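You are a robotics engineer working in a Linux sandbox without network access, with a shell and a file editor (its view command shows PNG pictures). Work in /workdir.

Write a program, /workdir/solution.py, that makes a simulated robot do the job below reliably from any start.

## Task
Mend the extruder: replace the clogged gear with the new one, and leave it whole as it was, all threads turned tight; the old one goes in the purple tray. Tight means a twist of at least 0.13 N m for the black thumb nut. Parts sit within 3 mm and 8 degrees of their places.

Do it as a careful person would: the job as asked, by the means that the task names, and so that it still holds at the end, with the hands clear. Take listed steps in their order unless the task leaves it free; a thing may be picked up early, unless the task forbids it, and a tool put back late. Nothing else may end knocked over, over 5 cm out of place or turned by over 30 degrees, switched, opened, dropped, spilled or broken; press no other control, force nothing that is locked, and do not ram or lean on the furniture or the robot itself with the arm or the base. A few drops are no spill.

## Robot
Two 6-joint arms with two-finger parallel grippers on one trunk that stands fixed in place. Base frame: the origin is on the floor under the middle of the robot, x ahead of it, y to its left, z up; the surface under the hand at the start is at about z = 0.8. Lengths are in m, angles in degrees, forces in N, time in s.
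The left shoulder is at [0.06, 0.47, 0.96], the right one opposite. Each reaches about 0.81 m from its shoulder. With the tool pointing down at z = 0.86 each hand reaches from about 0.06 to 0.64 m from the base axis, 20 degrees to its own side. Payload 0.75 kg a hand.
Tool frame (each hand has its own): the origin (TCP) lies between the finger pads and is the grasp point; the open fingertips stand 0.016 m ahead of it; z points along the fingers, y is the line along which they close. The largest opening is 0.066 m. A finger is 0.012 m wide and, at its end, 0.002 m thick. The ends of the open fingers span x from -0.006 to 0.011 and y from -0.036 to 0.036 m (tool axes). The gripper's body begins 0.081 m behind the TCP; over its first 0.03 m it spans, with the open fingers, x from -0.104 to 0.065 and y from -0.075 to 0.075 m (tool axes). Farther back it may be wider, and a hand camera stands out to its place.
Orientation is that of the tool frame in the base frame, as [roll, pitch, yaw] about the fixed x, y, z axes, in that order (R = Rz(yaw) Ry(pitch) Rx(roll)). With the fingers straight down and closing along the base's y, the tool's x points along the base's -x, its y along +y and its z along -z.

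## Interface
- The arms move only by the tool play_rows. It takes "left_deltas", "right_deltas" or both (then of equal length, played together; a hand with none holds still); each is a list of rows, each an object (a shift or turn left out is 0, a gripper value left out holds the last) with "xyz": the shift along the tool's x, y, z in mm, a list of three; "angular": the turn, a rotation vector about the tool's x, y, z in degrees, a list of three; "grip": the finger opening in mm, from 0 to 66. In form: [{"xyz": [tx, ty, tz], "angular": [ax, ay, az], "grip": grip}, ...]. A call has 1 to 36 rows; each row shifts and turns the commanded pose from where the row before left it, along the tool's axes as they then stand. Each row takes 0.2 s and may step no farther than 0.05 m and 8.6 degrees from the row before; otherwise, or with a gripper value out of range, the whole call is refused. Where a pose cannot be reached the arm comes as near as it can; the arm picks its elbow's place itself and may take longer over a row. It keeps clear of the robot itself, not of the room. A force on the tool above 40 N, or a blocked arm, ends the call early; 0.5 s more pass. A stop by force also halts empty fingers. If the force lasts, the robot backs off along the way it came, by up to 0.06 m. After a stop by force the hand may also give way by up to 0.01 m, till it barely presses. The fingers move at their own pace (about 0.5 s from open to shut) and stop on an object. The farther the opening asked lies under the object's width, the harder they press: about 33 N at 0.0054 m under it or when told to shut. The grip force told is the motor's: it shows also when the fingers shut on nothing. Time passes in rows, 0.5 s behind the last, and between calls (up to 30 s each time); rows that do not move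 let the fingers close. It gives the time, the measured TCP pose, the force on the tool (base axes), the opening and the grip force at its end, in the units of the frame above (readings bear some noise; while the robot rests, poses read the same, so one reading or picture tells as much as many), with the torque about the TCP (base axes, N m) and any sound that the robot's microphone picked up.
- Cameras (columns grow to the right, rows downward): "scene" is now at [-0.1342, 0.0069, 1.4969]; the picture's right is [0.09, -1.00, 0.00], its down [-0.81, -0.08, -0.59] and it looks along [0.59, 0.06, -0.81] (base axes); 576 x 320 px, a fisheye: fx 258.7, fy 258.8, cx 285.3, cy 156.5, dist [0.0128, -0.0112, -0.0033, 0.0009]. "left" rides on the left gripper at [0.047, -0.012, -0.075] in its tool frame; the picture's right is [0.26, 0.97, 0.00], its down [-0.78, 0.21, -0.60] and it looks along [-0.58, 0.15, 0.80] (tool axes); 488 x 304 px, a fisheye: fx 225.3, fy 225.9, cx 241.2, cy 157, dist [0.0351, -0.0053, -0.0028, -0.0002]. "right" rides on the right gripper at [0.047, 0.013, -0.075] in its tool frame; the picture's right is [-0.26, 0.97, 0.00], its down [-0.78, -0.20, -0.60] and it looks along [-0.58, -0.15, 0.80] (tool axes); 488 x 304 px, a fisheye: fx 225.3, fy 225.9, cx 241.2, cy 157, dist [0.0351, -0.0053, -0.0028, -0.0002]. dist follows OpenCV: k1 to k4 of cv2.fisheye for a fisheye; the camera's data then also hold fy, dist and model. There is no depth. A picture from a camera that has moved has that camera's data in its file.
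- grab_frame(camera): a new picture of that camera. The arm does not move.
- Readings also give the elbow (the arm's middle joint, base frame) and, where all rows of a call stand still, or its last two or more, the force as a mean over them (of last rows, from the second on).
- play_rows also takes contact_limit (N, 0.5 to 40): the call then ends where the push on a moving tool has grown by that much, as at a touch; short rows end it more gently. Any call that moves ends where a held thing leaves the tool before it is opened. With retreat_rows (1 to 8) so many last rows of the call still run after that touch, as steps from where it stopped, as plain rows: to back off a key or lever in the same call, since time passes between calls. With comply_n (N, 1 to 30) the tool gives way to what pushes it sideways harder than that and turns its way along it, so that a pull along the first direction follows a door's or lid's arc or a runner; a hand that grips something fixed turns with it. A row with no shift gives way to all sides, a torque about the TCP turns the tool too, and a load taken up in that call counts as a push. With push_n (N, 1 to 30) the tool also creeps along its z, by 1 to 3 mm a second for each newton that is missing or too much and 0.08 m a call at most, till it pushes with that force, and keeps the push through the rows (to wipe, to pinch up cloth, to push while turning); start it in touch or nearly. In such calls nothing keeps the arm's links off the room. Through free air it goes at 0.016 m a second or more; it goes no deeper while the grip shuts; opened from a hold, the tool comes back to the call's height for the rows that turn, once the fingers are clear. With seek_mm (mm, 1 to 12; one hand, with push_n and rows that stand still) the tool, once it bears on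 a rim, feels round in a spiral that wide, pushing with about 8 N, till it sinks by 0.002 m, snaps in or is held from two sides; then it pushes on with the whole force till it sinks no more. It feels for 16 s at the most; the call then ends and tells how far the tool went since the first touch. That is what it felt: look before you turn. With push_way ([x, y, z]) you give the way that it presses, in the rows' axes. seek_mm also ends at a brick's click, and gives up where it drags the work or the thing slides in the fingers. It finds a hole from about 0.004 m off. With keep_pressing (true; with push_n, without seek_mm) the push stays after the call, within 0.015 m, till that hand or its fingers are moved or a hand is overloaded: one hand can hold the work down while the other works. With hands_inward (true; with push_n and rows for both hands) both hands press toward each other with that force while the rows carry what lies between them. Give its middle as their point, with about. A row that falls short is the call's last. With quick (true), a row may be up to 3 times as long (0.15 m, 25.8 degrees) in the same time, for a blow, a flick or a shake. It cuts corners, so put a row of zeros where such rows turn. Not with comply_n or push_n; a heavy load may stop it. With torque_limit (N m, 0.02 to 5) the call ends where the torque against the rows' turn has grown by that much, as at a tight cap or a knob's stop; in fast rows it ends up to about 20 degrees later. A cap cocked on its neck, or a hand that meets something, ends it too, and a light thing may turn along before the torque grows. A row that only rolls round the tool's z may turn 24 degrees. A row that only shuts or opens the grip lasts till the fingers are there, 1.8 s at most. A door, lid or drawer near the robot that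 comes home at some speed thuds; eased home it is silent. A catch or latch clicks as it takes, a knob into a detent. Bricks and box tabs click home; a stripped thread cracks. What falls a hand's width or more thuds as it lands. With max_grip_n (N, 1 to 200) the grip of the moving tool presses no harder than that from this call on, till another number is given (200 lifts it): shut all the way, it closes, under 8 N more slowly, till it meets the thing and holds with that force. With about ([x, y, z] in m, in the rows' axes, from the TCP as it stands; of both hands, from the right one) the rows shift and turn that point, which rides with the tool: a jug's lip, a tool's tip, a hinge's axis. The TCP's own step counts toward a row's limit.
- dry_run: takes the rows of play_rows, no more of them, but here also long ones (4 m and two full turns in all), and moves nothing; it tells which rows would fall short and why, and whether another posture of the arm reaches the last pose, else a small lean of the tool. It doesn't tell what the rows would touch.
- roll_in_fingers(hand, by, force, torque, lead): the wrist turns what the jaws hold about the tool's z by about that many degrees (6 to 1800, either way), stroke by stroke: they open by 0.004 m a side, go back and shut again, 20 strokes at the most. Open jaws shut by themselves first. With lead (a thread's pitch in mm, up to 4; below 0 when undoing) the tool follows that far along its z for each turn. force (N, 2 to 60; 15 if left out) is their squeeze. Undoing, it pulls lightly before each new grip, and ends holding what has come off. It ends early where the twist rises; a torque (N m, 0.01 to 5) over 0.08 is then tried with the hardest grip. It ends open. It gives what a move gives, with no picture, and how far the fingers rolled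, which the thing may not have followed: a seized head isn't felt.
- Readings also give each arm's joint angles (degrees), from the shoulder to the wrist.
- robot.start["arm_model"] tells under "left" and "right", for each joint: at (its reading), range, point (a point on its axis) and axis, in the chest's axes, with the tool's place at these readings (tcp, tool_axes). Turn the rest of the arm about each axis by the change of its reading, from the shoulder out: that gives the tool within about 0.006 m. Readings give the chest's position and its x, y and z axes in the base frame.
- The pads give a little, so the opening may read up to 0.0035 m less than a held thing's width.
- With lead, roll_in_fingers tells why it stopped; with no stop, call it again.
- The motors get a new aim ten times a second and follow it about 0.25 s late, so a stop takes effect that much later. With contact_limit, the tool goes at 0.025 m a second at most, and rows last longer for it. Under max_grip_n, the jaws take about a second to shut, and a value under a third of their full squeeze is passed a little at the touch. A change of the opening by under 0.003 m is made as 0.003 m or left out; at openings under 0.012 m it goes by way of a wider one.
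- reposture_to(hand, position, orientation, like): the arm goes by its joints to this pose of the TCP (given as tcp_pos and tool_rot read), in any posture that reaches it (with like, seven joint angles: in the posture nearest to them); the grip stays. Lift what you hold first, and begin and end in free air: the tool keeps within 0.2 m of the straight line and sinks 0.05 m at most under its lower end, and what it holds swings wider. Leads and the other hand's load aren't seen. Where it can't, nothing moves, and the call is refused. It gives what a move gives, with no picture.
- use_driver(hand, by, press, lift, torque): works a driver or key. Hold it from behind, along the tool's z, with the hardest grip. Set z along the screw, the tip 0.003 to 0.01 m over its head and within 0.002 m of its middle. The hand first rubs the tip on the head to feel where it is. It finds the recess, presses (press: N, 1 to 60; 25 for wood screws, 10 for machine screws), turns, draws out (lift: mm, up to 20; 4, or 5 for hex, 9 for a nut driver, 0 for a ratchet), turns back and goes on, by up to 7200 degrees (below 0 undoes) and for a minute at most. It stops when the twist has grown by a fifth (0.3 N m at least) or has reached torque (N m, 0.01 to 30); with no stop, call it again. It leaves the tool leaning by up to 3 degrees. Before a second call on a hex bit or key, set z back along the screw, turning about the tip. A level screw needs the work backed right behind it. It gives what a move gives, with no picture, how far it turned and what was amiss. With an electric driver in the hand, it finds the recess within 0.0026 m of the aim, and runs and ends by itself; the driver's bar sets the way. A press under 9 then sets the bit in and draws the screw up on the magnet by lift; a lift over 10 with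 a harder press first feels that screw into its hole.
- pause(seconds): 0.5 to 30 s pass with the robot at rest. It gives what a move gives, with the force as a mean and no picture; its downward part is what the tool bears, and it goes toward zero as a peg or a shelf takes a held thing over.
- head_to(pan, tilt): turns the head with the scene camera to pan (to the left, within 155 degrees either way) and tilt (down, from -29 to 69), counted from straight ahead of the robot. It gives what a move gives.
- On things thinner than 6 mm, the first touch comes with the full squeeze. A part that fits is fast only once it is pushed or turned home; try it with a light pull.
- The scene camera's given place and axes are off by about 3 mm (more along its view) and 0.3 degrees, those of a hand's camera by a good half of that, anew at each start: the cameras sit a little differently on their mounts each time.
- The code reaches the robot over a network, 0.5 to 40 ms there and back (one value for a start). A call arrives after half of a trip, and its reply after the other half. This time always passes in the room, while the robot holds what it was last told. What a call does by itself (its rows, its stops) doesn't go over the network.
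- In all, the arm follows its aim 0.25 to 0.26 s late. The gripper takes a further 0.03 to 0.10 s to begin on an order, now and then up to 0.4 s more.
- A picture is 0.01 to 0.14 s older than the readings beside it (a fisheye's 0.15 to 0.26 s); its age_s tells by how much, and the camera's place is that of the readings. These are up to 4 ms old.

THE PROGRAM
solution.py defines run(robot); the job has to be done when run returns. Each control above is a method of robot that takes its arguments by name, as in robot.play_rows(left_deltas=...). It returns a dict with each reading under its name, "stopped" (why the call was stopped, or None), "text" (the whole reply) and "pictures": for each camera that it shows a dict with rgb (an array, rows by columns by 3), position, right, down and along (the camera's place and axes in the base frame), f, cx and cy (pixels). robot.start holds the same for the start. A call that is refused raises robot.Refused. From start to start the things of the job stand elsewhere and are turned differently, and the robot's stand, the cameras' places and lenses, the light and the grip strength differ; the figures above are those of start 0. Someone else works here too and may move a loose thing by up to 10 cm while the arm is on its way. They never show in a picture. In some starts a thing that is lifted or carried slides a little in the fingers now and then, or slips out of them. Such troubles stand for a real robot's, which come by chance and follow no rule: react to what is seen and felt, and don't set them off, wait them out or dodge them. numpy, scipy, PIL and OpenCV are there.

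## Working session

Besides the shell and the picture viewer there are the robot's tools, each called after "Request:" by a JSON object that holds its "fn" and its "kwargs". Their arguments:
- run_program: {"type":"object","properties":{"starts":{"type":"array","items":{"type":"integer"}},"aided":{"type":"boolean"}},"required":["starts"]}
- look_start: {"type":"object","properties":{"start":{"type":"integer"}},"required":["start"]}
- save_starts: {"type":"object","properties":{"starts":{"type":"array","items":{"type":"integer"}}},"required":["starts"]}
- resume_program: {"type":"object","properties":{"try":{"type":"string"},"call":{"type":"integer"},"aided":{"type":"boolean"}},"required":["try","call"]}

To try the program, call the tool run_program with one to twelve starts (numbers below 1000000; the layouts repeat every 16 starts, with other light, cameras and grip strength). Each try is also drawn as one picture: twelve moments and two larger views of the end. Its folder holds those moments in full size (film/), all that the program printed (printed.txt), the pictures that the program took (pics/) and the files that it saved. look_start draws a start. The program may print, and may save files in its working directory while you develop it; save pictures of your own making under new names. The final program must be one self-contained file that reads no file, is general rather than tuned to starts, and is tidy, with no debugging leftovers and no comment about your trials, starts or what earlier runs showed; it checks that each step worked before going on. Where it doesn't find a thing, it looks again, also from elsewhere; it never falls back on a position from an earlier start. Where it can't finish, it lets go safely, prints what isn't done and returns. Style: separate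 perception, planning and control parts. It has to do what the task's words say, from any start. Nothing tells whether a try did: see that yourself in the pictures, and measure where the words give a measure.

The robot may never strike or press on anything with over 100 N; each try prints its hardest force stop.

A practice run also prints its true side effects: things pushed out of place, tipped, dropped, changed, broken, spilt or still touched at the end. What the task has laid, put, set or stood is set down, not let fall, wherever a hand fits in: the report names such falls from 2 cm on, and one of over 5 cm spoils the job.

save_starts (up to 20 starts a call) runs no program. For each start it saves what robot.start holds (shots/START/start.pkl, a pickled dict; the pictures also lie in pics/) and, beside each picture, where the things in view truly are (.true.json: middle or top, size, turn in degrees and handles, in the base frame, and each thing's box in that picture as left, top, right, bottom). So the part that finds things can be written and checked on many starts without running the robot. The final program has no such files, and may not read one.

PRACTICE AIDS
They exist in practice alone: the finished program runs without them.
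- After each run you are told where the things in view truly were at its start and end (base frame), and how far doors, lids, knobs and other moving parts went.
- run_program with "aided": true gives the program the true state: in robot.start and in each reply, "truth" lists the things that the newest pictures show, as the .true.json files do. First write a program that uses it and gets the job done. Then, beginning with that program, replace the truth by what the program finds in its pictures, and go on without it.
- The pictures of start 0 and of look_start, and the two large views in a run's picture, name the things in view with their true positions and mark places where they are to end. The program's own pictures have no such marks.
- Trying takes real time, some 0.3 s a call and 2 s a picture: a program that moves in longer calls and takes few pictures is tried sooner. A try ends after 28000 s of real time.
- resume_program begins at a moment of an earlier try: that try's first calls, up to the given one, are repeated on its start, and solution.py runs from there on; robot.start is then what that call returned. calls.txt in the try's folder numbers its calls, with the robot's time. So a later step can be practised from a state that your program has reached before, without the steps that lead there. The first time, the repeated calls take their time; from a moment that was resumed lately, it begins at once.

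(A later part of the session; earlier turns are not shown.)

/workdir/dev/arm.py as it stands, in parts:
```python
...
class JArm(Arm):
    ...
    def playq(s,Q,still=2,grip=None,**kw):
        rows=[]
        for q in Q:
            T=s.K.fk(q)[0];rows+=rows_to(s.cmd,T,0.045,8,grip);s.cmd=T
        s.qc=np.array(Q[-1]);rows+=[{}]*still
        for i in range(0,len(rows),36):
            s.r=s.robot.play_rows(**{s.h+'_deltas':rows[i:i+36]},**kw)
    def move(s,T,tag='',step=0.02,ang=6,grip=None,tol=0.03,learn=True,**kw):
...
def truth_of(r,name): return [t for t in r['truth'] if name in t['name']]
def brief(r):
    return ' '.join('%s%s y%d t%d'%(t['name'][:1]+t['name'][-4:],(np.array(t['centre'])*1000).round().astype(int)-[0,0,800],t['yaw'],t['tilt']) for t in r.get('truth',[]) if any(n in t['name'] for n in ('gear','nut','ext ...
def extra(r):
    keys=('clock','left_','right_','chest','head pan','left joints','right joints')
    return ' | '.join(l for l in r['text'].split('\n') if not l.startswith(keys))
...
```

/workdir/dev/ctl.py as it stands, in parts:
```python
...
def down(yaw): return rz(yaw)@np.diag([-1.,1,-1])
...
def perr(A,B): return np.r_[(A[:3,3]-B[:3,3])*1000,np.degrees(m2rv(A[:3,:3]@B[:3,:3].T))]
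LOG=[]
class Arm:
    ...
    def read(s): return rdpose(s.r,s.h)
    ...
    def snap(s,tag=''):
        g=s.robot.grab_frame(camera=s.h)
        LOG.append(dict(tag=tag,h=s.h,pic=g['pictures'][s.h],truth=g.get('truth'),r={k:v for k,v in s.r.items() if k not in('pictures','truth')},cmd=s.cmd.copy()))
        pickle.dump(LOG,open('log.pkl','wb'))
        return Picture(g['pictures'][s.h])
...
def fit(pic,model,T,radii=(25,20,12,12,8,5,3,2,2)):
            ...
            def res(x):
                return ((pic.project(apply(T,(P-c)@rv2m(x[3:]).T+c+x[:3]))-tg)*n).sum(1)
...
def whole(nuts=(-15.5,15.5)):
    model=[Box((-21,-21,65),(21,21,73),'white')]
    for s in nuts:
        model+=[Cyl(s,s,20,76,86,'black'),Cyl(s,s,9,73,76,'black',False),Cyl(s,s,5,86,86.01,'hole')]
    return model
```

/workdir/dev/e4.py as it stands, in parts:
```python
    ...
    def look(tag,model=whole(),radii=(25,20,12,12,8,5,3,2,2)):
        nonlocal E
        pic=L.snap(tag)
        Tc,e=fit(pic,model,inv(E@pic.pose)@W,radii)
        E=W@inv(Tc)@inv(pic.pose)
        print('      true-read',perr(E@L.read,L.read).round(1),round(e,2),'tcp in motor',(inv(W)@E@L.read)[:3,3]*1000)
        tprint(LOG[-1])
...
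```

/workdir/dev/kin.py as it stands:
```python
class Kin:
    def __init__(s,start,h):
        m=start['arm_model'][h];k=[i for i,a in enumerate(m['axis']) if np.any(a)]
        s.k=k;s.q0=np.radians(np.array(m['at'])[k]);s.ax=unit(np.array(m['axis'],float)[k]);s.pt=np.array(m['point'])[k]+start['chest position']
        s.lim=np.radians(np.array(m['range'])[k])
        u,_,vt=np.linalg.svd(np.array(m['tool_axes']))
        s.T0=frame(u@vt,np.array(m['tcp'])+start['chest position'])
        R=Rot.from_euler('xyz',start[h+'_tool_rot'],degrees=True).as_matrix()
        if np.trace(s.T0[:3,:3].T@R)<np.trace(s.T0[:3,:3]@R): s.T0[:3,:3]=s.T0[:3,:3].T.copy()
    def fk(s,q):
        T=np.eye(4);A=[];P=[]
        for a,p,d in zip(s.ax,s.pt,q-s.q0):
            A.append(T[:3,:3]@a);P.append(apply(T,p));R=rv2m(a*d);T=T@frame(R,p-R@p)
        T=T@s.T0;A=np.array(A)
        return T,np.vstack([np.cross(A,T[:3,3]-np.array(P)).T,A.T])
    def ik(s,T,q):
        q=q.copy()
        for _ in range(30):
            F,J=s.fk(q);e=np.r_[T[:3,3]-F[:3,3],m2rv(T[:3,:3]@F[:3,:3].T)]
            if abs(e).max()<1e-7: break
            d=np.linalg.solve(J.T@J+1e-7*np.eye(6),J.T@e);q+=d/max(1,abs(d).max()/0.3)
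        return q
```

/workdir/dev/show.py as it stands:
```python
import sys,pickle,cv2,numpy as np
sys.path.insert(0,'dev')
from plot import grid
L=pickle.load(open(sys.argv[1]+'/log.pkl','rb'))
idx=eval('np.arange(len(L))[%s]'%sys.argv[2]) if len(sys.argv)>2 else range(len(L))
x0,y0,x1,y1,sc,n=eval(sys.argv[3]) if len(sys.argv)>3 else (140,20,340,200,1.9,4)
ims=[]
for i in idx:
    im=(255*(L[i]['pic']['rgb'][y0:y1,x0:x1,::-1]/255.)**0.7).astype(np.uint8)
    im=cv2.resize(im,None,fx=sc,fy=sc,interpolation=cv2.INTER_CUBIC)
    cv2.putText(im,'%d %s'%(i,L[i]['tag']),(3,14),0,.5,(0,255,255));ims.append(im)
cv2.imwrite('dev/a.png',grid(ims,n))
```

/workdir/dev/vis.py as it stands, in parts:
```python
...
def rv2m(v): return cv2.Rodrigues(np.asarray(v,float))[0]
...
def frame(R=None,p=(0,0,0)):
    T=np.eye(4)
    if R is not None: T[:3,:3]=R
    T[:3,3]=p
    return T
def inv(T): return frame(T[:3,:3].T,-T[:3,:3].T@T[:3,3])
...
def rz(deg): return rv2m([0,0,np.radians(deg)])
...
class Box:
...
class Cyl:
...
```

Request:
{"fn": "run_program", "kwargs": {"starts": [0], "aided": true}}

```text
start 0: the program ran to its end; ended at 25 s after 19 calls; force stops 0; side effects: none; picture: runs/013_start0/film.png
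truly, at the start (base frame, m): extruder motor middle [0.426, 0.13, 0.839], turned -174.0 degrees; new gear middle [0.485, 0.076, 0.81], turned 22.0 degrees; extruder cover middle [0.427, 0.122, 0.869], turned -174.0 degrees; black thumb nut middle [0.441, 0.139, 0.88], turned -174.0 degrees; black thumb nut middle [0.413, 0.105, 0.88], turned -174.0 degrees; worn tray top [0.463, -0.047, 0.804], turned -92.0 degrees; purple tray middle [0.463, -0.047, 0.811], turned -92.0 degrees; sanding block middle [0.64, 0.0, 0.815], turned -75.0 degrees; grey printed cover middle [0.625, 0.16, 0.815], turned -90.0 degrees
truly, at the end (base frame, m): extruder motor middle [0.426, 0.13, 0.839], turned -174.0 degrees; new gear middle [0.485, 0.076, 0.81], turned 22.0 degrees; extruder cover middle [0.427, 0.122, 0.869], turned -174.0 degrees; black thumb nut middle [0.441, 0.139, 0.88], turned -174.0 degrees; black thumb nut middle [0.413, 0.105, 0.88], turned -174.0 degrees; clogged gear middle [0.427, 0.122, 0.854], turned -174.0 degrees; worn tray top [0.463, -0.047, 0.804], turned -92.0 degrees; purple tray middle [0.463, -0.047, 0.811], turned -92.0 degrees; sanding block middle [0.64, 0.0, 0.815], turned -75.0 degrees; grey printed cover middle [0.625, 0.16, 0.815], turned -90.0 degrees; hex key middle [0.72, 0.14, 0.802], turned -85.0 degrees; green misprint middle [0.68, 0.245, 0.817], turned -90.0 degrees; purple misprint middle [0.66, 0.3, 0.818], turned -90.0 degrees; brass insert of the orange mount middle [0.79, 0.13, 0.824], slid to 0.0 (shut 0.0, open 0.01); orange printed mount middle [0.79, 0.13, 0.81], turned -90.0 degrees
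truly, parts that move: brass insert of the orange mount slides from 0 (shut) to 10 (open) mm: 0 at the start, 0 to 0 on the way, 0 at the end
[[-175.  175.]
 [-104.   70.]
 [   2.  178.]
 [-175.  175.]
 [-105.  126.]
 [-175.  175.]]
L l miss [-2.7  1.4  2.9 -0.4 -0.3 -0.1] dq [ -0.96  -0.34  -1.88  -0.1    0.98 -60.78] qerr [ 0.18 -0.82  0.43 -0.01 -0.15  0.08] e [-0.46 -0.43 -0.78  0.16  0.15 -0.43] 
a r miss [ 0.6 -1.   2.6  0.2 -0.2 -0.1] dq [  2.56 -11.52  18.17  -0.04  -8.02 -54.93] qerr [-0.09 -0.36  0.06 -0.1  -0.03  0.01] e [ 0.37 -0.89  0.54  0.25 -0.37 -0.36] 
b r miss [-2.5  0.9  2.4  0.  -0.   0.5] dq [   0.09    9.87   44.1     0.13 -143.66   -0.06] qerr [ 0.12 -0.43  0.16 -0.5   0.28  0.29] e [ 0.16  0.71 -0.51  0.35 -0.68  0.06] 
[58.2, 31.8, 0.0, 108.7, -0.5, -50.3, 0.2]
c r miss [ 1.6 -0.4  2.   0.4 -0.1 -0.2] dq [-0.15  0.44 -0.16  0.4  -0.33 89.77] qerr [-0.11 -0.04 -0.11  0.16 -0.23  0.  ] e [-0.17  0.32 -0.24 -0.01 -0.17  0.35] 
d r miss [-0.9 -0.5 -2.7 -0.5  0.2  0.2] dq [  0.15   0.04   0.11  -0.06   0.29 -90.07] qerr [-0.04 -0.03  0.23 -0.31  0.41  0.09] e [ 0.32  0.31  0.37  0.46 -0.41 -0.44] 
e r miss [ 0.   0.7  3.3 -0.2  0.1  0.1] dq [ 0.04  9.25 -1.73  0.31 -8.13 -0.09] qerr [-0.01 -0.58  0.03 -0.14  0.74  0.04] e [ 0.29  0.86 -0.38  0.29 -1.14 -0.39] 
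z0.875 r miss [-0.3  1.2  4.8  0.  -0.1  0.2] dq [ 0.01  3.   -0.76  0.14 -2.43 -0.04] qerr [ 0.01 -0.65  0.03 -0.23  0.53  0.05] e [-0.01  0.93 -0.38  0.38 -0.93 -0.4 ] 
[-1.7, -2.5, 2.6] [-0.05, 0.08, -0.05]
z0.860 r miss [-0.8  0.7  5.7  0.2 -0.3  0.3] dq [-0.01  3.11 -0.9   0.23 -2.13 -0.05] qerr [-0.01 -0.79  0.25 -0.34  0.3   0.04] e [ 0.01  1.07 -0.6   0.49 -0.7  -0.39] 
[-3.2, -2.5, 2.5] [-0.13, 0.12, -0.01]
z0.850 r miss [ 1.2  4.5 18.3  1.8 -1.3  0.3] dq [ 0.01  2.45 -0.91  0.34 -1.3  -0.04] qerr [ 0.02 -1.36 -0.45 -0.34 -0.38  0.04] e [-0.02  1.64  0.1   0.49 -0.02 -0.39] 
[-5.5, -7.8, 14.5] [-1.26, 0.94, 0.08]
up r miss [ 0.2  0.3  2.9 -0.3 -0.4  0.2] dq [ -0.02 -14.41   4.2    0.34  12.4   -0.05] qerr [-0.07 -0.37 -0.07 -0.26  0.43 -0.33] e [ 0.07 -0.88  0.67  0.41 -0.43 -0.02]
```

```bash
cd /workdir && python3 - <<'EOF'
import pickle,cv2,numpy as np,sys
L=pickle.load(open('runs/013_start0/log.pkl','rb'))
ims=[]
for i in (0,3,6):
    a=(255*(L[i]['pic']['rgb'][:,:,::-1]/255.)**0.55).astype(np.uint8)
    b=(255*(L[i+1]['pic']['rgb'][70:222,200:444,::-1]/255.)**0.55).astype(np.uint8)
    c=(255*(L[i+2]['pic']['rgb'][:,:,::-1]/255.)**0.55).astype(np.uint8)
    ims.append(np.hstack([a,cv2.resize(b,None,fx=2,fy=2,interpolation=cv2.INTER_CUBIC),c]))
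cv2.imwrite('dev/a.png',np.vstack(ims))
EOF
```

```text
(no output)
```

View /workdir/dev/a.png

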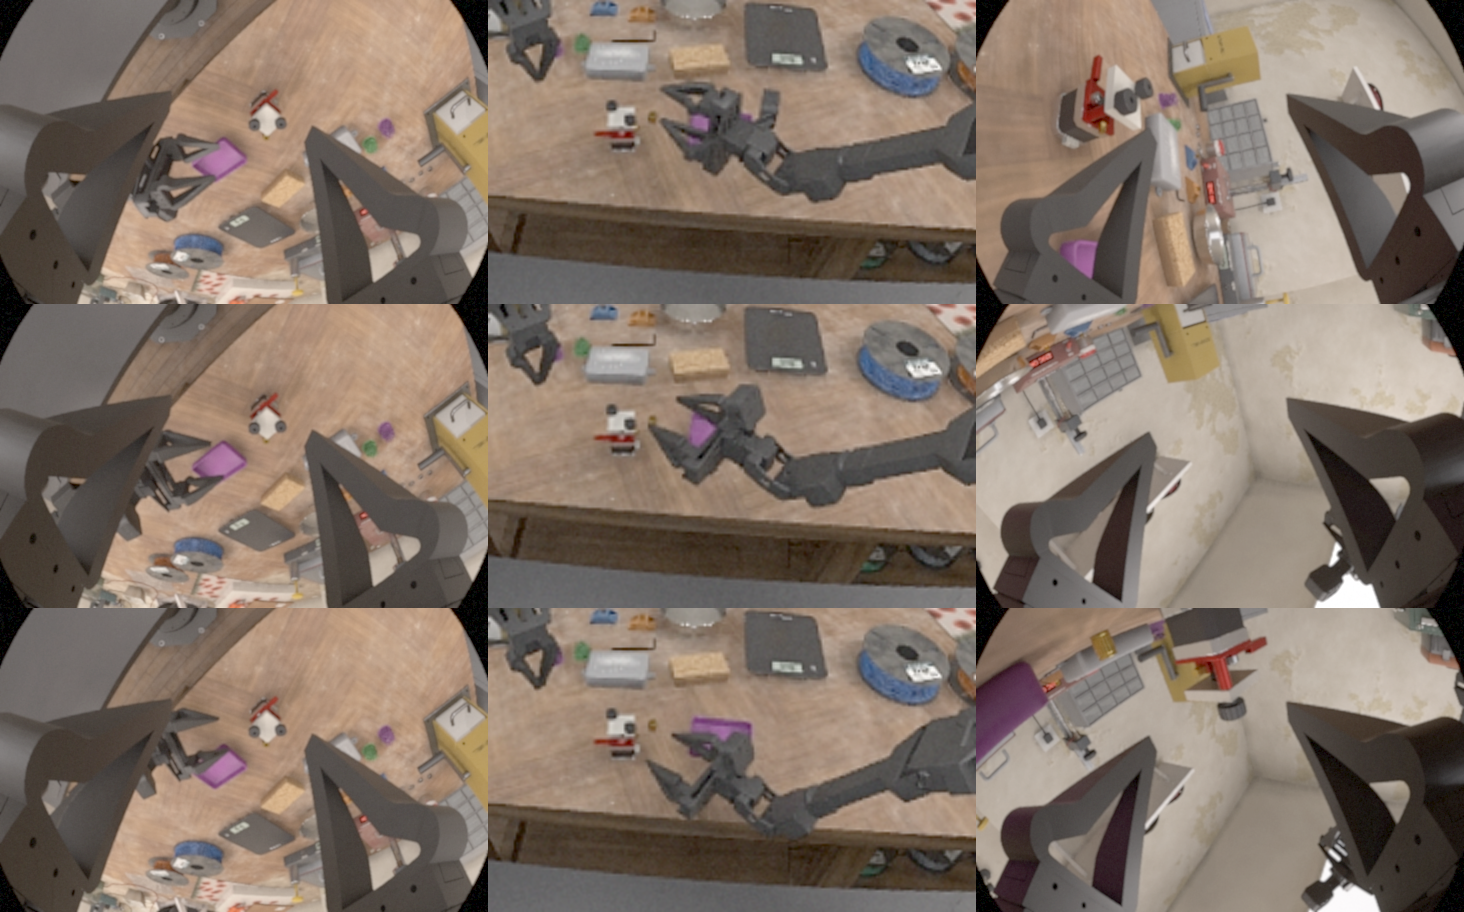

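```bash
cd /workdir
python3 - <<'EOF'
import json,glob,numpy as np
for s in range(16):
    T={}
    for f in glob.glob(f'shots/{s}/pics/*.true.json'):
        d=json.load(open(f))
        for t in (d if isinstance(d,list) else d.get('things',d)): T[t['name']]=t
    g=lambda n:np.array(T[n]['centre'][:2]) if n in T else np.array([np.nan]*2)
    m=g('extruder cover');yaw=T['extruder motor']['yaw'] if 'extruder motor' in T else np.nan
    R=np.array([.06,-.47]);L=np.array([.06,.47]);d=np.linalg.norm
    b=np.degrees(np.arctan2(*(m-R)[::-1]));u=(m-R)/d(m-R);n=np.array([-u[1],u[0]])
    t=g('purple tray');ge=g('new gear')
    print(s,'m',m,'yaw',yaw,'L%.2f R%.2f'%(d(m-L),d(m-R)),'rot %d'%((b+180+90-yaw+180)%360-180),'| tray',t,T['purple tray']['yaw'],'L%.2f R%.2f'%(d(t-L),d(t-R)),'along %d lat %d'%((t-m)@u*1e3,(t-m)@n*1e3),'| gear',ge,'L%.2f R%.2f dm %d'%(d(ge-L),d(ge-R),d(ge-m)*1e3 if ge[0]==ge[0] else -1))
EOF
```

```text
0 m [0.427 0.122] yaw -174.0 L0.51 R0.70 rot 142 | tray [ 0.463 -0.047] -92.0 L0.66 R0.58 along -124 lat -119 | gear [0.485 0.076] L0.58 R0.69 dm 74
1 m [0.372 0.073] yaw -131.0 L0.50 R0.63 rot 101 | tray [ 0.311 -0.054] 77.0 L0.58 R0.49 along -140 lat -10 | gear [ 0.417 -0.056] L0.64 R0.55 dm 136
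2 m [0.405 0.089] yaw -40.0 L0.51 R0.66 rot 8 | tray [ 0.439 -0.046] -50.0 L0.64 R0.57 along -97 lat -99 | gear [0.463 0.088] L0.56 R0.69 dm 58
3 m [0.304 0.087] yaw -114.0 L0.45 R0.61 rot 90 | tray [ 0.37 -0.15] -87.0 L0.69 R0.45 along -190 lat -155 | gear [ 0.351 -0.025] L0.57 R0.53 dm 121
4 m [0.406 0.041] yaw -133.0 L0.55 R0.62 rot 98 | tray [ 0.346 -0.115] -91.0 L0.65 R0.46 along -162 lat -37 | gear [0.372 0.121] L0.47 R0.67 dm 86
5 m [ 0.437 -0.025] yaw -88.0 L0.62 R0.58 rot 47 | tray [ 0.37 -0.15] -87.0 L0.69 R0.45 along -138 lat -29 | gear [0.281 0.102] L0.43 R0.61 dm 201
6 m [0.352 0.24 ] yaw -79.0 L0.37 R0.77 rot 56 | tray [0.392 0.113] 120.0 L0.49 R0.67 along -102 lat -85 | gear [nan nan] Lnan Rnan dm -1
7 m [0.358 0.116] yaw -31.0 L0.46 R0.66 rot 4 | tray [ 0.343 -0.149] 158.0 L0.68 R0.43 along -243 lat -106 | gear [ 0.233 -0.148] L0.64 R0.37 dm 292
8 m [0.298 0.053] yaw -62.0 L0.48 R0.57 rot 37 | tray [0.41  0.098] 87.0 L0.51 R0.67 along 87 lat -83 | gear [0.301 0.172] L0.38 R0.69 dm 119
9 m [0.426 0.09 ] yaw -85.0 L0.53 R0.67 rot 51 | tray [ 0.47 -0.05] -87.0 L0.66 R0.59 along -93 lat -113 | gear [0.355 0.153] L0.43 R0.69 dm 94
10 m [0.424 0.248] yaw -143.0 L0.43 R0.80 rot 116 | tray [0.35  0.042] 123.0 L0.52 R0.59 along -217 lat -27 | gear [0.335 0.161] L0.41 R0.69 dm 124
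11 m [0.366 0.274] yaw -19.0 L0.36 R0.80 rot -3 | tray [ 0.37 -0.1 ] -87.0 L0.65 R0.48 along -344 lat -145 | gear [0.24  0.204] L0.32 R0.70 dm 144
12 m [0.362 0.056] yaw -85.0 L0.51 R0.61 rot 55 | tray [ 0.37 -0.1 ] -87.0 L0.65 R0.48 along -131 lat -84 | gear [0.319 0.287] L0.32 R0.80 dm 234
13 m [0.43  0.107] yaw -103.0 L0.52 R0.69 rot 70 | tray [ 0.42 -0.1 ] -87.0 L0.67 R0.52 along -179 lat -103 | gear [0.33  0.088] L0.47 R0.62 dm 101
14 m [0.268 0.072] yaw -94.0 L0.45 R0.58 rot 73 | tray [ 0.415 -0.056] -11.0 L0.63 R0.55 along -66 lat -183 | gear [0.415 0.078] L0.53 R0.65 dm 147
15 m [0.433 0.067] yaw -103.0 L0.55 R0.65 rot 68 | tray [ 0.42 -0.05] -87.0 L0.63 R0.55 along -103 lat -56 | gear [0.473 0.287] L0.45 R0.86 dm 223
```

```bash
cd /workdir && cat > dev/x.py <<'EOF'
KP=np.array([55,265,227,15,37.1,10.4]);MID=np.radians([0,-.5,.15,0,-.2,0]);E6=np.eye(6)[5]
def aim(bearing,pitch,roll=0):
    return rz(bearing)@rv2m([0,-np.radians(90-pitch),0])@down(0)@rz(roll)
def _roll(s,deg,still=2,step=23.9,**kw):
    n=int(np.ceil(abs(deg)/step));s.r=s.robot.play_rows(**{s.h+'_deltas':[{'angular':[0,0,-deg/n]}]*n+[{}]*still},**kw)
    s.cmd=s.cmd@frame(rz(-deg));s.qc=s.qc+E6*np.radians(deg)
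JArm.roll=_roll
def _jaw(s,w,**kw): s.r=s.robot.play_rows(**{s.h+'_deltas':[{'grip':w}]},**kw)
JArm.jaw=_jaw
def _push(s,f,still=1):
    q=s.q;J=s.K.fk(q)[1];s.playq([q+MID+J.T@np.r_[0,0,-f,0,0,0]/KP],still=still)
JArm.push=_push
def _look(s,model,T,tag='',radii=(12,8,5,3,2,2)):
    pic=s.snap(tag);Tc,res=fit(pic,model,inv(pic.pose)@T,radii);N=pic.pose@Tc
    print('  look',tag,'res %.2f'%res,perr(N,T).round(1));return N
JArm.look=_look
def _over(s,M,p,j6=None,yaw=None):
    """tool pointing down M's z at point p (mm) of M; roll given by joint 6 or yaw in M"""
    T=M@frame(down(yaw or 0),np.array(p)/1000.)
    if j6 is not None:
        q=s.K.ik(T@frame(rz(np.degrees(np.arctan2(*(T[:3,:3].T@s.read[:3,0])[1::-1])))),s.q);q[5]=np.radians(j6);T=s.K.fk(q)[0]
    return T
JArm.over=_over
def true_frame(t,z): return frame(rz(t['yaw']),[t['centre'][0],t['centre'][1],t['centre'][2]-z])
EOF
cat > dev/e9.py <<'EOF'
def run(robot):
    L=JArm(robot,'left');R=JArm(robot,'right')
    R.move(frame(down(0),[.33,-.3,1.05]),None,learn=False)
    M=true_frame(truth_of(robot.start,'extruder cover')[0],.069)
    L.move(L.over(M,(15.5,15.5,150),j6=0),'hover',learn=False)
    M=L.look(whole(),M,'hover',(25,20,12,12,8,5,3,2,2))
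    for j in (150,75,0,-75,-150):
        L.roll(j-np.degrees(L.q[5]));L.settle(L.over(M,(15.5,15.5,115),j6=j),n=1);M=L.look(whole(),M,'j%d'%j)
    L.jaw(34)
    up=0
    for k in range(10):
        model=[Box((-21,-21,65),(21,21,73),'white')]
        for s,u in ((15.5,up),(-15.5,0)): model+=[Cyl(s,s,20,76+u,86+u,'black'),Cyl(s,s,9,73+u,76+u,'black',False)]
        L.settle(L.over(M,(15.5,15.5,94+up),j6=-150),n=2)
        M=L.look(model,M,'s%d'%k,(5,3,2,2))
        T=L.over(M,(15.5,15.5,94+up),j6=-150)
        if np.hypot(*perr(L.read,T)[:2])>1: L.settle(T,n=2)
        L.jaw(0);L.push(14 if k==0 else 7);L.roll(300)
        print(k,L.r['clock'],L.r['left_contact_force'],L.r['left_width'],brief(L.r),extra(L.r));L.snap('end%d'%k)
        L.push(0);up=min(5,up+0.58)
        L.jaw(34);L.roll(-300)
        print('   ',brief(L.r))
EOF
cat dev/vis.py dev/ctl.py dev/kin.py dev/arm.py dev/x.py dev/e9.py > solution.py
```

```text
(no output)
```

Request:
{"fn": "run_program", "kwargs": {"starts": [7], "aided": true}}

```text
start 7: the program ran to its end; ended at 166 s after 128 calls; force stops 0; side effects: none; picture: runs/014_start7/film.png
truly, at the start (base frame, m): extruder motor middle [0.354, 0.109, 0.839], turned -31.0 degrees; new gear middle [0.233, -0.148, 0.81], turned -144.0 degrees; extruder cover middle [0.358, 0.116, 0.869], turned -31.0 degrees; black thumb nut middle [0.337, 0.111, 0.88], turned -31.0 degrees; black thumb nut middle [0.38, 0.122, 0.88], turned -31.0 degrees; worn tray top [0.343, -0.149, 0.804], turned 158.0 degrees; purple tray middle [0.343, -0.149, 0.811], turned 158.0 degrees; sanding block middle [0.54, -0.1, 0.815], turned -75.0 degrees; grey printed cover middle [0.525, 0.06, 0.815], turned -90.0 degrees; hex key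 middle [0.62, 0.04, 0.802], turned -85.0 degrees; purple misprint middle [0.56, 0.2, 0.818], turned -90.0 degrees; green misprint middle [0.58, 0.145, 0.817], turned -90.0 degrees; scrap mill crank middle [0.68, 0.363, 0.935], turned to 0.0 degrees (shut 0.0, open 360.0); orange printed mount middle [0.69, 0.03, 0.81], turned -90.0 degrees; steel parts dish middle [0.72, -0.08, 0.821], turned -90.0 degrees; kitchen scale middle [0.65, -0.28, 0.809], turned -90.0 degrees
truly, at the end (base frame, m): extruder motor middle [0.358, 0.116, 0.839], turned -21.0 degrees; new gear middle [0.233, -0.148, 0.81], turned -144.0 degrees; extruder cover middle [0.361, 0.124, 0.869], turned -21.0 degrees; black thumb nut middle [0.341, 0.115, 0.88], turned -21.0 degrees; black thumb nut middle [0.381, 0.133, 0.884], turned 97.0 degrees; clogged gear middle [0.361, 0.124, 0.854], turned -20.0 degrees; worn tray top [0.343, -0.149, 0.804], turned 158.0 degrees; grey printed cover middle [0.525, 0.06, 0.815], turned -90.0 degrees; purple misprint middle [0.56, 0.2, 0.818], turned -90.0 degrees; green misprint middle [0.58, 0.145, 0.817], turned -90.0 degrees; purple tray middle [0.343, -0.149, 0.811], turned 158.0 degrees; sanding block middle [0.54, -0.1, 0.815], turned -75.0 degrees; kitchen scale tare button middle [0.564, -0.335, 0.819], slid to -0.0 (shut 0.0, open 0.002); brass insert of the blue mount middle [0.71, 0.12, 0.824], slid to 0.0 (shut 0.0, open 0.01); orange printed mount middle [0.69, 0.03, 0.81], turned -90.0 degrees; blue printed mount middle [0.71, 0.12, 0.81], turned -90.0 degrees
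truly, parts that move: scrap mill crank turns from 0 (shut) to 360 (open) degrees: 0 at the start, 0 to 0 on the way, 0 at the end; scrap mill drawer slides from 0 (shut) to 85 (open) mm: 0 at the start, 0 to 0 on the way, 0 at the end; brass insert of the orange mount slides from 0 (shut) to 10 (open) mm: 0 at the start, 0 to 0 on the way, 0 at the end; brass insert of the blue mount slides from 0 (shut) to 10 (open) mm: 0 at the start, 0 to 0 on the way, 0 at the end; kitchen scale tare button slides from 0 (shut) to 2 (open) mm: -0 at the start, -0 to -0 on the way, -0 at the end
5  0.5]
settle 1 [-0.  -0.6  0.2  0.1 -0.2 -0.2]
4 88.1 [1.4, -0.3, 5.2] 0.0183 eotor[356 112 39] y-25 t0 ngear[ 233 -148  10] y-144 t0 eover[360 120 69] y-25 t0 b nut[339 113 80] y-25 t0 b nut[381 127 83] y35 t0 
    eotor[356 113 39] y-25 t0 ngear[ 233 -148  10] y-144 t0 eover[360 120 69] y-25 t0 b nut[339 113 80] y-25 t0 b nut[380 128 83] y35 t0
settle 2 [-1.4  0.3  0.2  0.1  0.4 -0.1]
  look s5 res 0.35 [ 0.3 -0.6  0.5 -0.5 -0.2  1.9]
settle 2 [ 0.5  1.2  0.3 -0.   0.   0.4]
5 103.7 [1.3, -1.7, 7.1] 0.0183 eotor[356 113 39] y-24 t0 ngear[ 233 -148  10] y-144 t0 eover[360 121 69] y-24 t0 b nut[339 113 80] y-24 t0 b nut[380 129 84] y-25 t0 
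    eotor[356 114 39] y-24 t0 ngear[ 233 -148  10] y-144 t0 eover[360 122 69] y-24 t0 b nut[340 114 80] y-24 t0 b nut[380 130 84] y-25 t0
settle 2 [ 0.1  0.3 -1.   0.1  0.1  0.2]
  look s6 res 0.36 [ 1.6  2.1  0.7  0.6 -0.6  0.7]
settle 2 [-0.2  0.   0.4 -0.2  0.  -0.1]
6 119.2 [-0.8, 0.3, 4.9] 0.0183 eotor[357 114 39] y-24 t0 ngear[ 233 -148  10] y-144 t0 eover[360 122 69] y-24 t0 b nut[340 114 80] y-24 t0 b nut[381 131 84] y-85 t1 
    eotor[357 115 39] y-23 t0 ngear[ 233 -148  10] y-144 t0 eover[360 123 69] y-23 t0 b nut[340 114 80] y-23 t0 b nut[381 131 84] y-84 t0
settle 1 [ 0.5  0.3  0.   0.1 -0.3 -0.1]
  look s7 res 0.40 [-0.1  1.2  0.7 -0.2  0.4  1.3]
settle 2 [ 0.2 -0.2  0.3 -0.1  0.   0.1]
7 133.7 [-0.9, 1.0, 2.8] 0.0183 eotor[357 115 39] y-22 t0 ngear[ 233 -148  10] y-144 t0 eover[361 123 69] y-22 t0 b nut[340 115 80] y-22 t0 b nut[380 132 84] y-145 t0 
    eotor[357 115 39] y-22 t0 ngear[ 233 -148  10] y-144 t0 eover[361 123 69] y-22 t0 b nut[340 115 80] y-22 t0 b nut[381 132 84] y-144 t0
settle 2 [ 0.5 -0.4 -0.  -0.   0.   0. ]
  look s8 res 0.39 [-1.3  1.  -1.2  0.3  0.8 -0. ]
8 147.0 [-0.6, 1.3, 3.0] 0.0183 eotor[357 116 39] y-21 t0 ngear[ 233 -148  10] y-144 t0 eover[361 124 69] y-21 t0 b nut[341 115 80] y-21 t0 b nut[380 133 84] y157 t0 
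    eotor[358 116 39] y-21 t0 ngear[ 233 -148  10] y-144 t0 eover[361 124 69] y-21 t0 b nut[341 115 80] y-21 t0 b nut[381 132 84] y157 t0
settle 1 [ 0.3 -0.2 -0.3  0.1 -0.1  0.1]
  look s9 res 0.44 [-0.6  0.9 -0.1  0.2  0.5  1.1]
settle 2 [-0.8  0.2 -0.2  0.2  0.1  0.1]
9 161.2 [-0.4, 1.1, 3.9] 0.0186 eotor[358 116 39] y-21 t0 ngear[ 233 -148  10] y-144 t0 eover[361 124 69] y-21 t0 b nut[341 115 80] y-21 t0 b nut[381 133 84] y97 t2 
    eotor[358 116 39] y-21 t0 ngear[ 233 -148  10] y-144 t0 eover[361 124 69] y-21 t0 b nut[341 115 80] y-21 t0 b nut[381 133 84] y97 t0
```

```bash
cd /workdir && grep -v "^    e" runs/014_start7/printed.txt | head -42 | sed 's/ngear[^e]*//' | cut -c1-200; python3 dev/show.py runs/014_start7 "[0,1,2,3,4,5,6,7,14,15,24,25]" "130,10,360,210,1.6,4"
```

```text
hover l miss [ 0.7 -0.1 -1.8  0.  -0.   0.1] dq [  9.06  25.19  -9.13   0.   -17.16 -38.3 ] qerr [-0.04  0.18  0.06 -0.04 -0.23  0.01] e [ 0.32  0.1  -0.41  0.19 -0.17 -0.36] 
  look hover res 0.25 [-1.9 -1.9 -0.3 -1.3 -0.9 -9.5]
settle 1 [ 1.3  0.2  0.  -0.  -0.3  0.1]
  look j150 res 0.28 [ 4.1 -0.1  0.5  1.2 -1.  -0. ]
settle 1 [ 0.1  0.9 -0.7  0.4  0.2 -0.2]
  look j75 res 0.26 [-3.2  0.5 -0.2  0.2  0.7  0.4]
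settle 1 [ 0.7  0.   1.   0.1 -0.2  0.1]
  look j0 res 0.30 [-1.6 -0.2 -0.1 -1.4  0.9 -0.7]
settle 1 [ 0.1 -1.   1.   0.   0.  -0. ]
  look j-75 res 0.27 [ 3.5  1.6 -0.1  0.4 -1.4  0.6]
settle 1 [ 0.2  0.8 -0.2 -0.  -0.2  0. ]
  look j-150 res 0.33 [-0.9 -0.8 -0.9  0.2  0.9 -0. ]
settle 2 [-0.8 -0.3 -1.9 -0.   0.3  0.2]
  look s0 res 0.40 [ 0.3  0.4  0.2  0.1  0.  -0. ]
settle 2 [ 0.8  0.3  0.2 -0.  -0.2  0.1]
0 33.7 [0.2, -2.9, 9.7] 0.0183 eotor[355 109 39] y-30 t0 eover[359 117 69] y-30 t0 b nut[338 111 80] y-30 t0 b nut[381 123 80] y-90 t0 
settle 1 [ 0.1 -0.3  0.   0.1 -0.2 -0.2]
  look s1 res 0.45 [ 0.   1.1 -1.1  0.7  0.1  1.5]
1 45.8 [0.0, 0.3, 6.1] 0.0186 eotor[355 109 39] y-30 t0 eover[360 116 69] y-30 t0 b nut[339 111 80] y-30 t0 b nut[381 122 81] y-150 t0 
settle 1 [-0.5  0.2  0.4 -0.   0.1 -0.1]
  look s2 res 0.36 [ 2.4  0.1  0.9  0.3 -0.9 -0.1]
settle 2 [ 0.4  0.1  0.4 -0.  -0.   0.1]
2 60.2 [1.1, -2.9, 7.3] 0.0183 eotor[356 110 39] y-27 t0 eover[360 118 69] y-27 t0 b nut[339 112 80] y-27 t0 b nut[381 125 82] y152 t0 
settle 2 [ 0.4 -1.1  0.2 -0.3 -0.1 -0.1]
  look s3 res 0.44 [-1.5  0.6 -1.  -1.   1.   2.8]
settle 1 [-0.  -0.2  0.4 -0.  -0.  -0. ]
3 74.7 [0.2, -0.3, 6.7] 0.0183 eotor[356 112 39] y-27 t0 eover[360 119 69] y-27 t0 b nut[339 112 80] y-27 t0 b nut[381 126 82] y94 t0 
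settle 1 [ 0.1  0.3 -0.4 -0.  -0.   0.1]
  look s4 res 0.42 [ 0.4  2.7  0.1  0.7 -0.5  0.5]
settle 1 [-0.  -0.6  0.2  0.1 -0.2 -0.2]
4 88.1 [1.4, -0.3, 5.2] 0.0183 eotor[356 112 39] y-25 t0 eover[360 120 69] y-25 t0 b nut[339 113 80] y-25 t0 b nut[381 127 83] y35 t0 
settle 2 [-1.4  0.3  0.2  0.1  0.4 -0.1]
  look s5 res 0.35 [ 0.3 -0.6  0.5 -0.5 -0.2  1.9]
settle 2 [ 0.5  1.2  0.3 -0.   0.   0.4]
5 103.7 [1.3, -1.7, 7.1] 0.0183 eotor[356 113 39] y-24 t0 eover[360 121 69] y-24 t0 b nut[339 113 80] y-24 t0 b nut[380 129 84] y-25 t0 
settle 2 [ 0.1  0.3 -1.   0.1  0.1  0.2]
  look s6 res 0.36 [ 1.6  2.1  0.7  0.6 -0.6  0.7]
settle 2 [-0.2  0.   0.4 -0.2  0.  -0.1]
6 119.2 [-0.8, 0.3, 4.9] 0.0183 eotor[357 114 39] y-24 t0 eover[360 122 69] y-24 t0 b nut[340 114 80] y-24 t0 b nut[381 131 84] y-85 t1 
settle 1 [ 0.5  0.3  0.   0.1 -0.3 -0.1]
  look s7 res 0.40 [-0.1  1.2  0.7 -0.2  0.4  1.3]
settle 2 [ 0.2 -0.2  0.3 -0.1  0.   0.1]
```

View /workdir/dev/a.png

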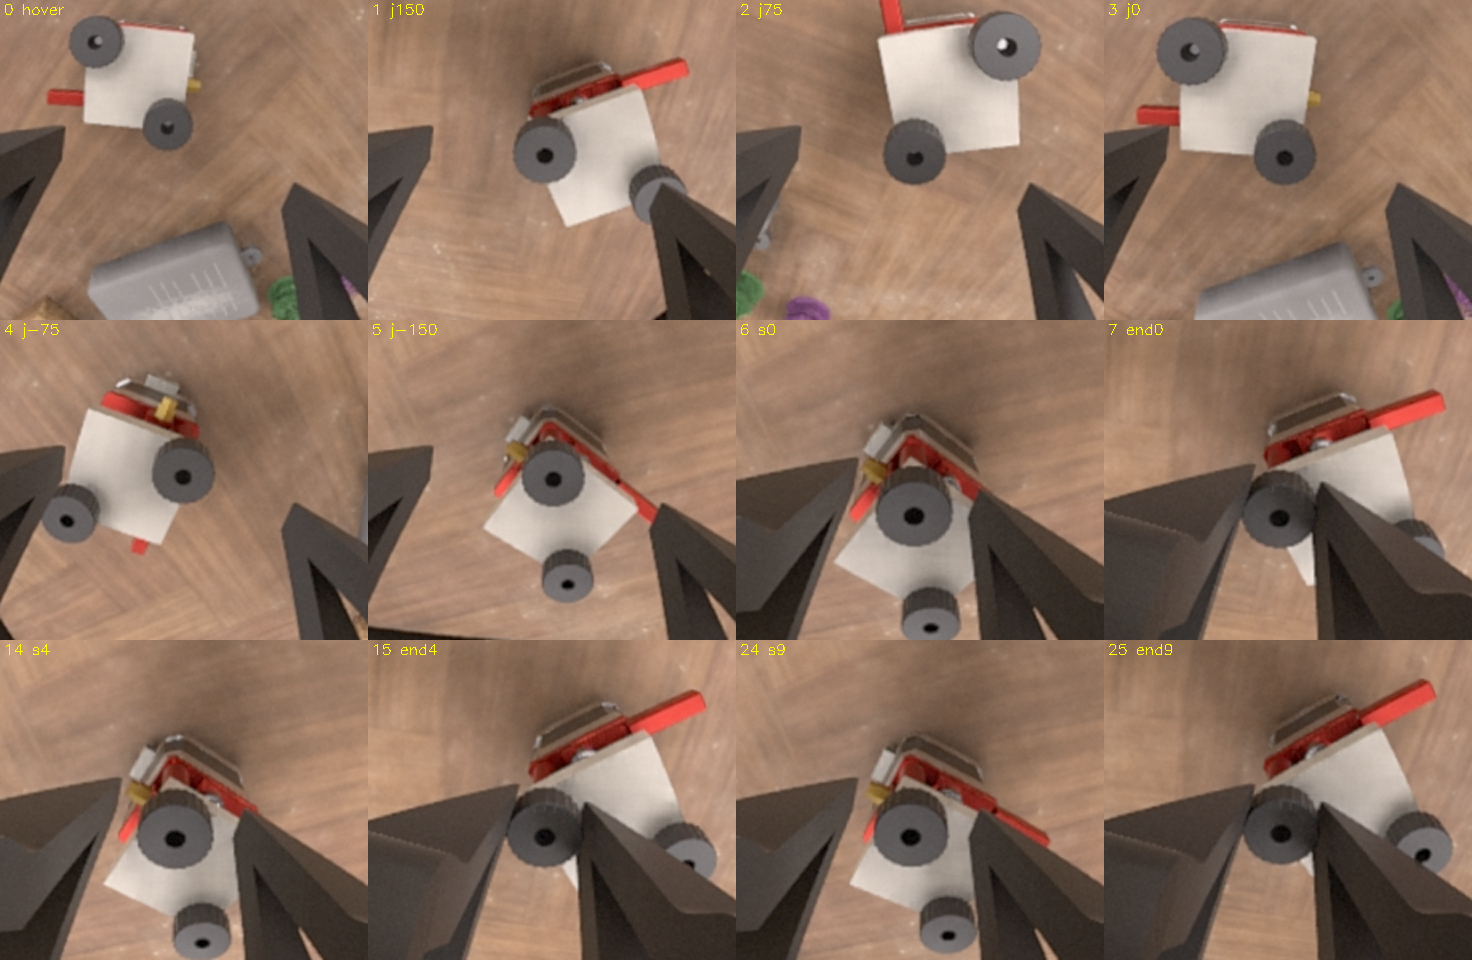

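```bash
cd /workdir
tail -5 runs/014_start7/calls.txt
python3 - <<'EOF'
import pickle,numpy as np
L=pickle.load(open('runs/014_start7/log.pkl','rb'))
open('dev/res.py','w').write('CMD0=np.array(%r)\n'%L[-1]['cmd'].tolist())
EOF
cat > dev/e10.py <<'EOF'
def cover(nuts):
    model=[Box((-21,-21,65),(21,21,73),'white')]
    for s,u in nuts: model+=[Cyl(s,s,20,76+u,86+u,'black'),Cyl(s,s,9,73+u,76+u,'black',False)]
    return model
def run(robot):
    import os
    print(os.getcwd(),os.path.exists('/workdir/runs/014_start7/log.pkl'))
    L=JArm(robot,'left');L.cmd=CMD0;L.qc=L.K.ik(L.cmd,L.q)
    T=L.read;T[2,3]+=.0;L.push(0)
    L.move(frame(None,[0,0,.003])@L.read,'up');L.snap('up3');L.move(frame(None,[0,0,.012])@L.read,'up');L.snap('up15');print(brief(L.r))
    L.move(frame(None,[0,0,.03])@L.read,'up')
    M=true_frame(truth_of(L.r,'extruder cover')[0],.069)@frame(rz(-9))
    M=L.look(cover([(-15.5,0)]),M,'a',(20,12,12,8,5,3,2,2))
    def park(p,z,j6,tag):
        T=L.over(M,(0,0,150),j6=j6);T[:3,3]=p[0],p[1],T[2,3];L.move(T,None);T[2,3]=M[2,3]+z+.012;L.move(T,None);L.snap(tag+'pre')
        T[2,3]=M[2,3]+z-.001;L.move(T,tag);print(L.r['left_contact_force'],brief(L.r));L.snap(tag+'down');L.jaw(56 if 'cover' in tag else 40);L.roll(1);L.snap(tag+'open')
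        T[2,3]+=.04;L.move(T,None);L.snap(tag+'up');T[2,3]=.95;L.move(T,None);print(brief(L.r))
    park((.33,.22),.021,60,'nutA')
    L.move(L.over(M,(-15.5,-15.5,125),j6=-150),None);M=L.look(cover([(-15.5,0)]),M,'b',(12,8,5,3,2,2));L.jaw(34)
    up=0
    for k in range(8):
        L.settle(L.over(M,(-15.5,-15.5,94+up),j6=-150),n=2 if k==0 else 1)
        M=L.look(cover([(-15.5,up)]),M,'s%d'%k,(5,3,2,2))
        T=L.over(M,(-15.5,-15.5,94+up),j6=-150)
        if np.hypot(*perr(L.read,T)[:2])>1: L.settle(T,n=2)
        L.jaw(0);L.push(14 if k==0 else 7);L.roll(300)
        print(k,L.r['clock'],brief(L.r))
        L.push(0);up=min(4.5,up+0.67)
        if k<7: L.jaw(34);L.roll(-300)
    L.move(frame(None,[0,0,.04])@L.read,'up');park((.38,.22),.021,60,'nutB')
    for j in (120,30,-60):
        L.move(L.over(M,(0,0,115),j6=j),None);M=L.look(cover([]),M,'c%d'%j,(12,8,5,3,2,2))
    L.jaw(60);L.move(L.over(M,(0,0,100),yaw=0),None);M=L.look(cover([]),M,'cpre',(8,5,3,2,2))
    L.settle(L.over(M,(0,0,81),yaw=0));L.snap('cov');L.jaw(0);L.push(0);L.snap('covgrip');print(L.r['left_width'],brief(L.r))
    for z in (5,12,30):
        L.move(L.over(M,(0,0,81+z),yaw=0),'lift');L.snap('lift%d'%z);print(brief(L.r))
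    park((.43,.21),.016,30,'cover')
    for j in (150,90,30,-30,-90,-150):
        L.move(L.over(M,(0,0,100),j6=j),None);L.snap('open%d'%j)
    LOG[-1]['M']=M;pickle.dump(LOG,open('log.pkl','wb'))
EOF
cat dev/vis.py dev/ctl.py dev/kin.py dev/arm.py dev/x.py dev/res.py dev/e10.py > solution.py; grep -n grab runs/014_start7/calls.txt | tail -1
```

```text
124 161.2 s play_rows
125 161.2 s grab_frame
126 162.2 s play_rows
127 162.9 s play_rows
128 166.4 s play_rows
125:125 161.2 s grab_frame
```

Request:
{"fn": "resume_program", "kwargs": {"try": "014_start7", "call": 124, "aided": true}}

```text
start 7: the program ran to its end; ended at 406 s after 157 calls; force stops 0; side effects: none; picture: runs/015_start7/film.png
truly, at the start (base frame, m): extruder motor middle [0.354, 0.109, 0.839], turned -31.0 degrees; new gear middle [0.233, -0.148, 0.81], turned -144.0 degrees; extruder cover middle [0.358, 0.116, 0.869], turned -31.0 degrees; black thumb nut middle [0.337, 0.111, 0.88], turned -31.0 degrees; black thumb nut middle [0.38, 0.122, 0.88], turned -31.0 degrees; worn tray top [0.343, -0.149, 0.804], turned 158.0 degrees; purple tray middle [0.343, -0.149, 0.811], turned 158.0 degrees; sanding block middle [0.54, -0.1, 0.815], turned -75.0 degrees; grey printed cover middle [0.525, 0.06, 0.815], turned -90.0 degrees; hex key middle [0.62, 0.04, 0.802], turned -85.0 degrees; purple misprint middle [0.56, 0.2, 0.818], turned -90.0 degrees; green misprint middle [0.58, 0.145, 0.817], turned -90.0 degrees; scrap mill crank middle [0.68, 0.363, 0.935], turned to 0.0 degrees (shut 0.0, open 360.0); orange printed mount middle [0.69, 0.03, 0.81], turned -90.0 degrees; steel parts dish middle [0.72, -0.08, 0.821], turned -90.0 degrees; kitchen scale middle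 [0.65, -0.28, 0.809], turned -90.0 degrees
truly, at the end (base frame, m): extruder motor middle [0.318, 0.134, 0.821], turned -163.0 degrees; new gear middle [0.233, -0.148, 0.81], turned -144.0 degrees; extruder cover middle [0.291, 0.118, 0.821], turned 130.0 degrees; black thumb nut middle [0.277, 0.13, 0.837], turned 126.0 degrees; clogged gear middle [0.304, 0.121, 0.821], turned 110.0 degrees; worn tray top [0.343, -0.149, 0.804], turned 158.0 degrees; grey printed cover middle [0.525, 0.06, 0.815], turned -90.0 degrees; purple misprint middle [0.56, 0.2, 0.818], turned -90.0 degrees; green misprint middle [0.58, 0.145, 0.817], turned -90.0 degrees; purple tray middle [0.343, -0.149, 0.811], turned 158.0 degrees; hex key middle [0.62, 0.04, 0.802], turned -85.0 degrees; sanding block middle [0.54, -0.1, 0.815], turned -75.0 degrees; kitchen scale tare button middle [0.564, -0.335, 0.819], slid to -0.0 (shut 0.0, open 0.002); orange printed mount middle [0.69, 0.03, 0.81], turned -90.0 degrees; brass insert of the blue mount middle [0.71, 0.12, 0.824], slid to 0.0 (shut 0.0, open 0.01); blue printed mount middle [0.71, 0.12, 0.81], turned -90.0 degrees
truly, parts that move: scrap mill crank turns from 0 (shut) to 360 (open) degrees: 0 at the start, 0 to 0 on the way, 0 at the end; scrap mill drawer slides from 0 (shut) to 85 (open) mm: 0 at the start, 0 to 0 on the way, 0 at the end; brass insert of the blue mount slides from 0 (shut) to 10 (open) mm: 0 at the start, 0 to 0 on the way, 0 at the end; brass insert of the orange mount slides from 0 (shut) to 10 (open) mm: 0 at the start, 0 to 0 on the way, 0 at the end; kitchen scale tare button slides from 0 (shut) to 2 (open) mm: -0 at the start, -0 to -0 on the way, -0 at the end
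2 -5.  -2.3  1.1] dq [-0.41 -3.17 -3.28  2.09  5.17 -3.01] qerr [ 0.53 -5.21  0.76 -0.88  0.36  2.59] e [-0.95  0.71 -1.11  1.95  0.94  0.24] 
nutB l miss [ 1.   1.6 -1.7 -0.1  1.2  0.9] dq [  0.36   1.42   0.08   1.21   1.25 -13.17] qerr [-0.08  0.19  0.23 -0.65 -0.35  1.62] e [-0.08  1.21  0.73  2.21  2.92 -0.26] 
[-0.2, -0.1, 2.1] eotor[318 134 21] y-163 t90 ngear[ 233 -148  10] y-144 t0 eover[291 118 21] y130 t90 b nut[277 130 37] y126 t90 b nut[328 227  6] y5 t0
eotor[318 134 21] y-163 t90 ngear[ 233 -148  10] y-144 t0 eover[291 118 21] y130 t90 b nut[277 130 37] y126 t90 b nut[328 227  6] y5 t0
  look c120 res 1.19 [ 20.4  25.   -2.4  13.  -18.3   5.4]
  look c30 res 1.19 [-20.5   2.5   7.5   3.7   9.7  -6.3]
  look c-60 res 1.26 [  8.2 -14.9  27.4 -14.2 -12.1  -6. ]
  look cpre res 1.33 [-23.5  -7.4  -4.6  -4.1  17.1  -7.3]
settle 3 [ 0.3 -0.3 -0.   1.1  0.9 -0.9]
0.0 eotor[318 134 21] y-163 t90 ngear[ 233 -148  10] y-144 t0 eover[291 118 21] y130 t90 b nut[277 130 37] y126 t90 b nut[328 227  6] y5 t0 cgear[304 121 21] y110 t90
lift l miss [0.3 1.7 1.1 1.  0.8 0.5] dq [ 0.33  1.35 -2.02  1.03  5.    1.94] qerr [-0.13 -0.27  0.21 -0.03  0.18  0.23] e [ 0.04  2.85 -2.74  1.59  3.95  0.96] 
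eotor[318 134 21] y-163 t90 ngear[ 233 -148  10] y-144 t0 eover[291 118 21] y130 t90 b nut[277 130 37] y126 t90 b nut[328 227  6] y5 t0 cgear[304 121 21] y110 t90
lift l miss [ 0.7  0.   4.   0.7  0.4 -0.3] dq [ 0.31 -0.61 -0.34  0.16  0.84 -0.32] qerr [-0.07 -0.52  0.08 -0.03 -0.05 -0.47] e [ 0.07  1.81 -2.75  1.61  4.06  1.13] 
eotor[318 134 21] y-163 t90 ngear[ 233 -148  10] y-144 t0 eover[291 118 21] y130 t90 b nut[277 130 37] y126 t90 b nut[328 227  6] y5 t0 cgear[304 121 21] y110 t90
lift l miss [ 0.   0.8 -0.2  0.8  0.9  0.1] dq [ 0.54 -1.66 -0.55  0.34  2.73  0.26] qerr [-0.16 -0.17  0.33  0.25 -0.22 -0.24] e [ 0.22  1.82 -3.06  1.35  4.26  1.26] 
eotor[318 134 21] y-163 t90 ngear[ 233 -148  10] y-144 t0 eover[291 118 21] y130 t90 b nut[277 130 37] y126 t90 b nut[328 227  6] y5 t0 cgear[304 121 21] y110 t90
cover l miss [ 2.5 -5.7  0.7 -0.4  1.5  0.3] dq [ 0.06  0.04  3.59 -5.61 -3.03  2.65] qerr [-0.04  0.58 -0.99  1.7   0.07 -0.76] e [ 0.25  1.19  0.83 -1.3   3.    3.51] 
[1.3, -0.5, 1.3] eotor[318 134 21] y-163 t90 ngear[ 233 -148  10] y-144 t0 eover[291 118 21] y130 t90 b nut[277 130 37] y126 t90 b nut[328 227  6] y5 t0
eotor[318 134 21] y-163 t90 ngear[ 233 -148  10] y-144 t0 eover[291 118 21] y130 t90 b nut[277 130 37] y126 t90 b nut[328 227  6] y5 t0
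```

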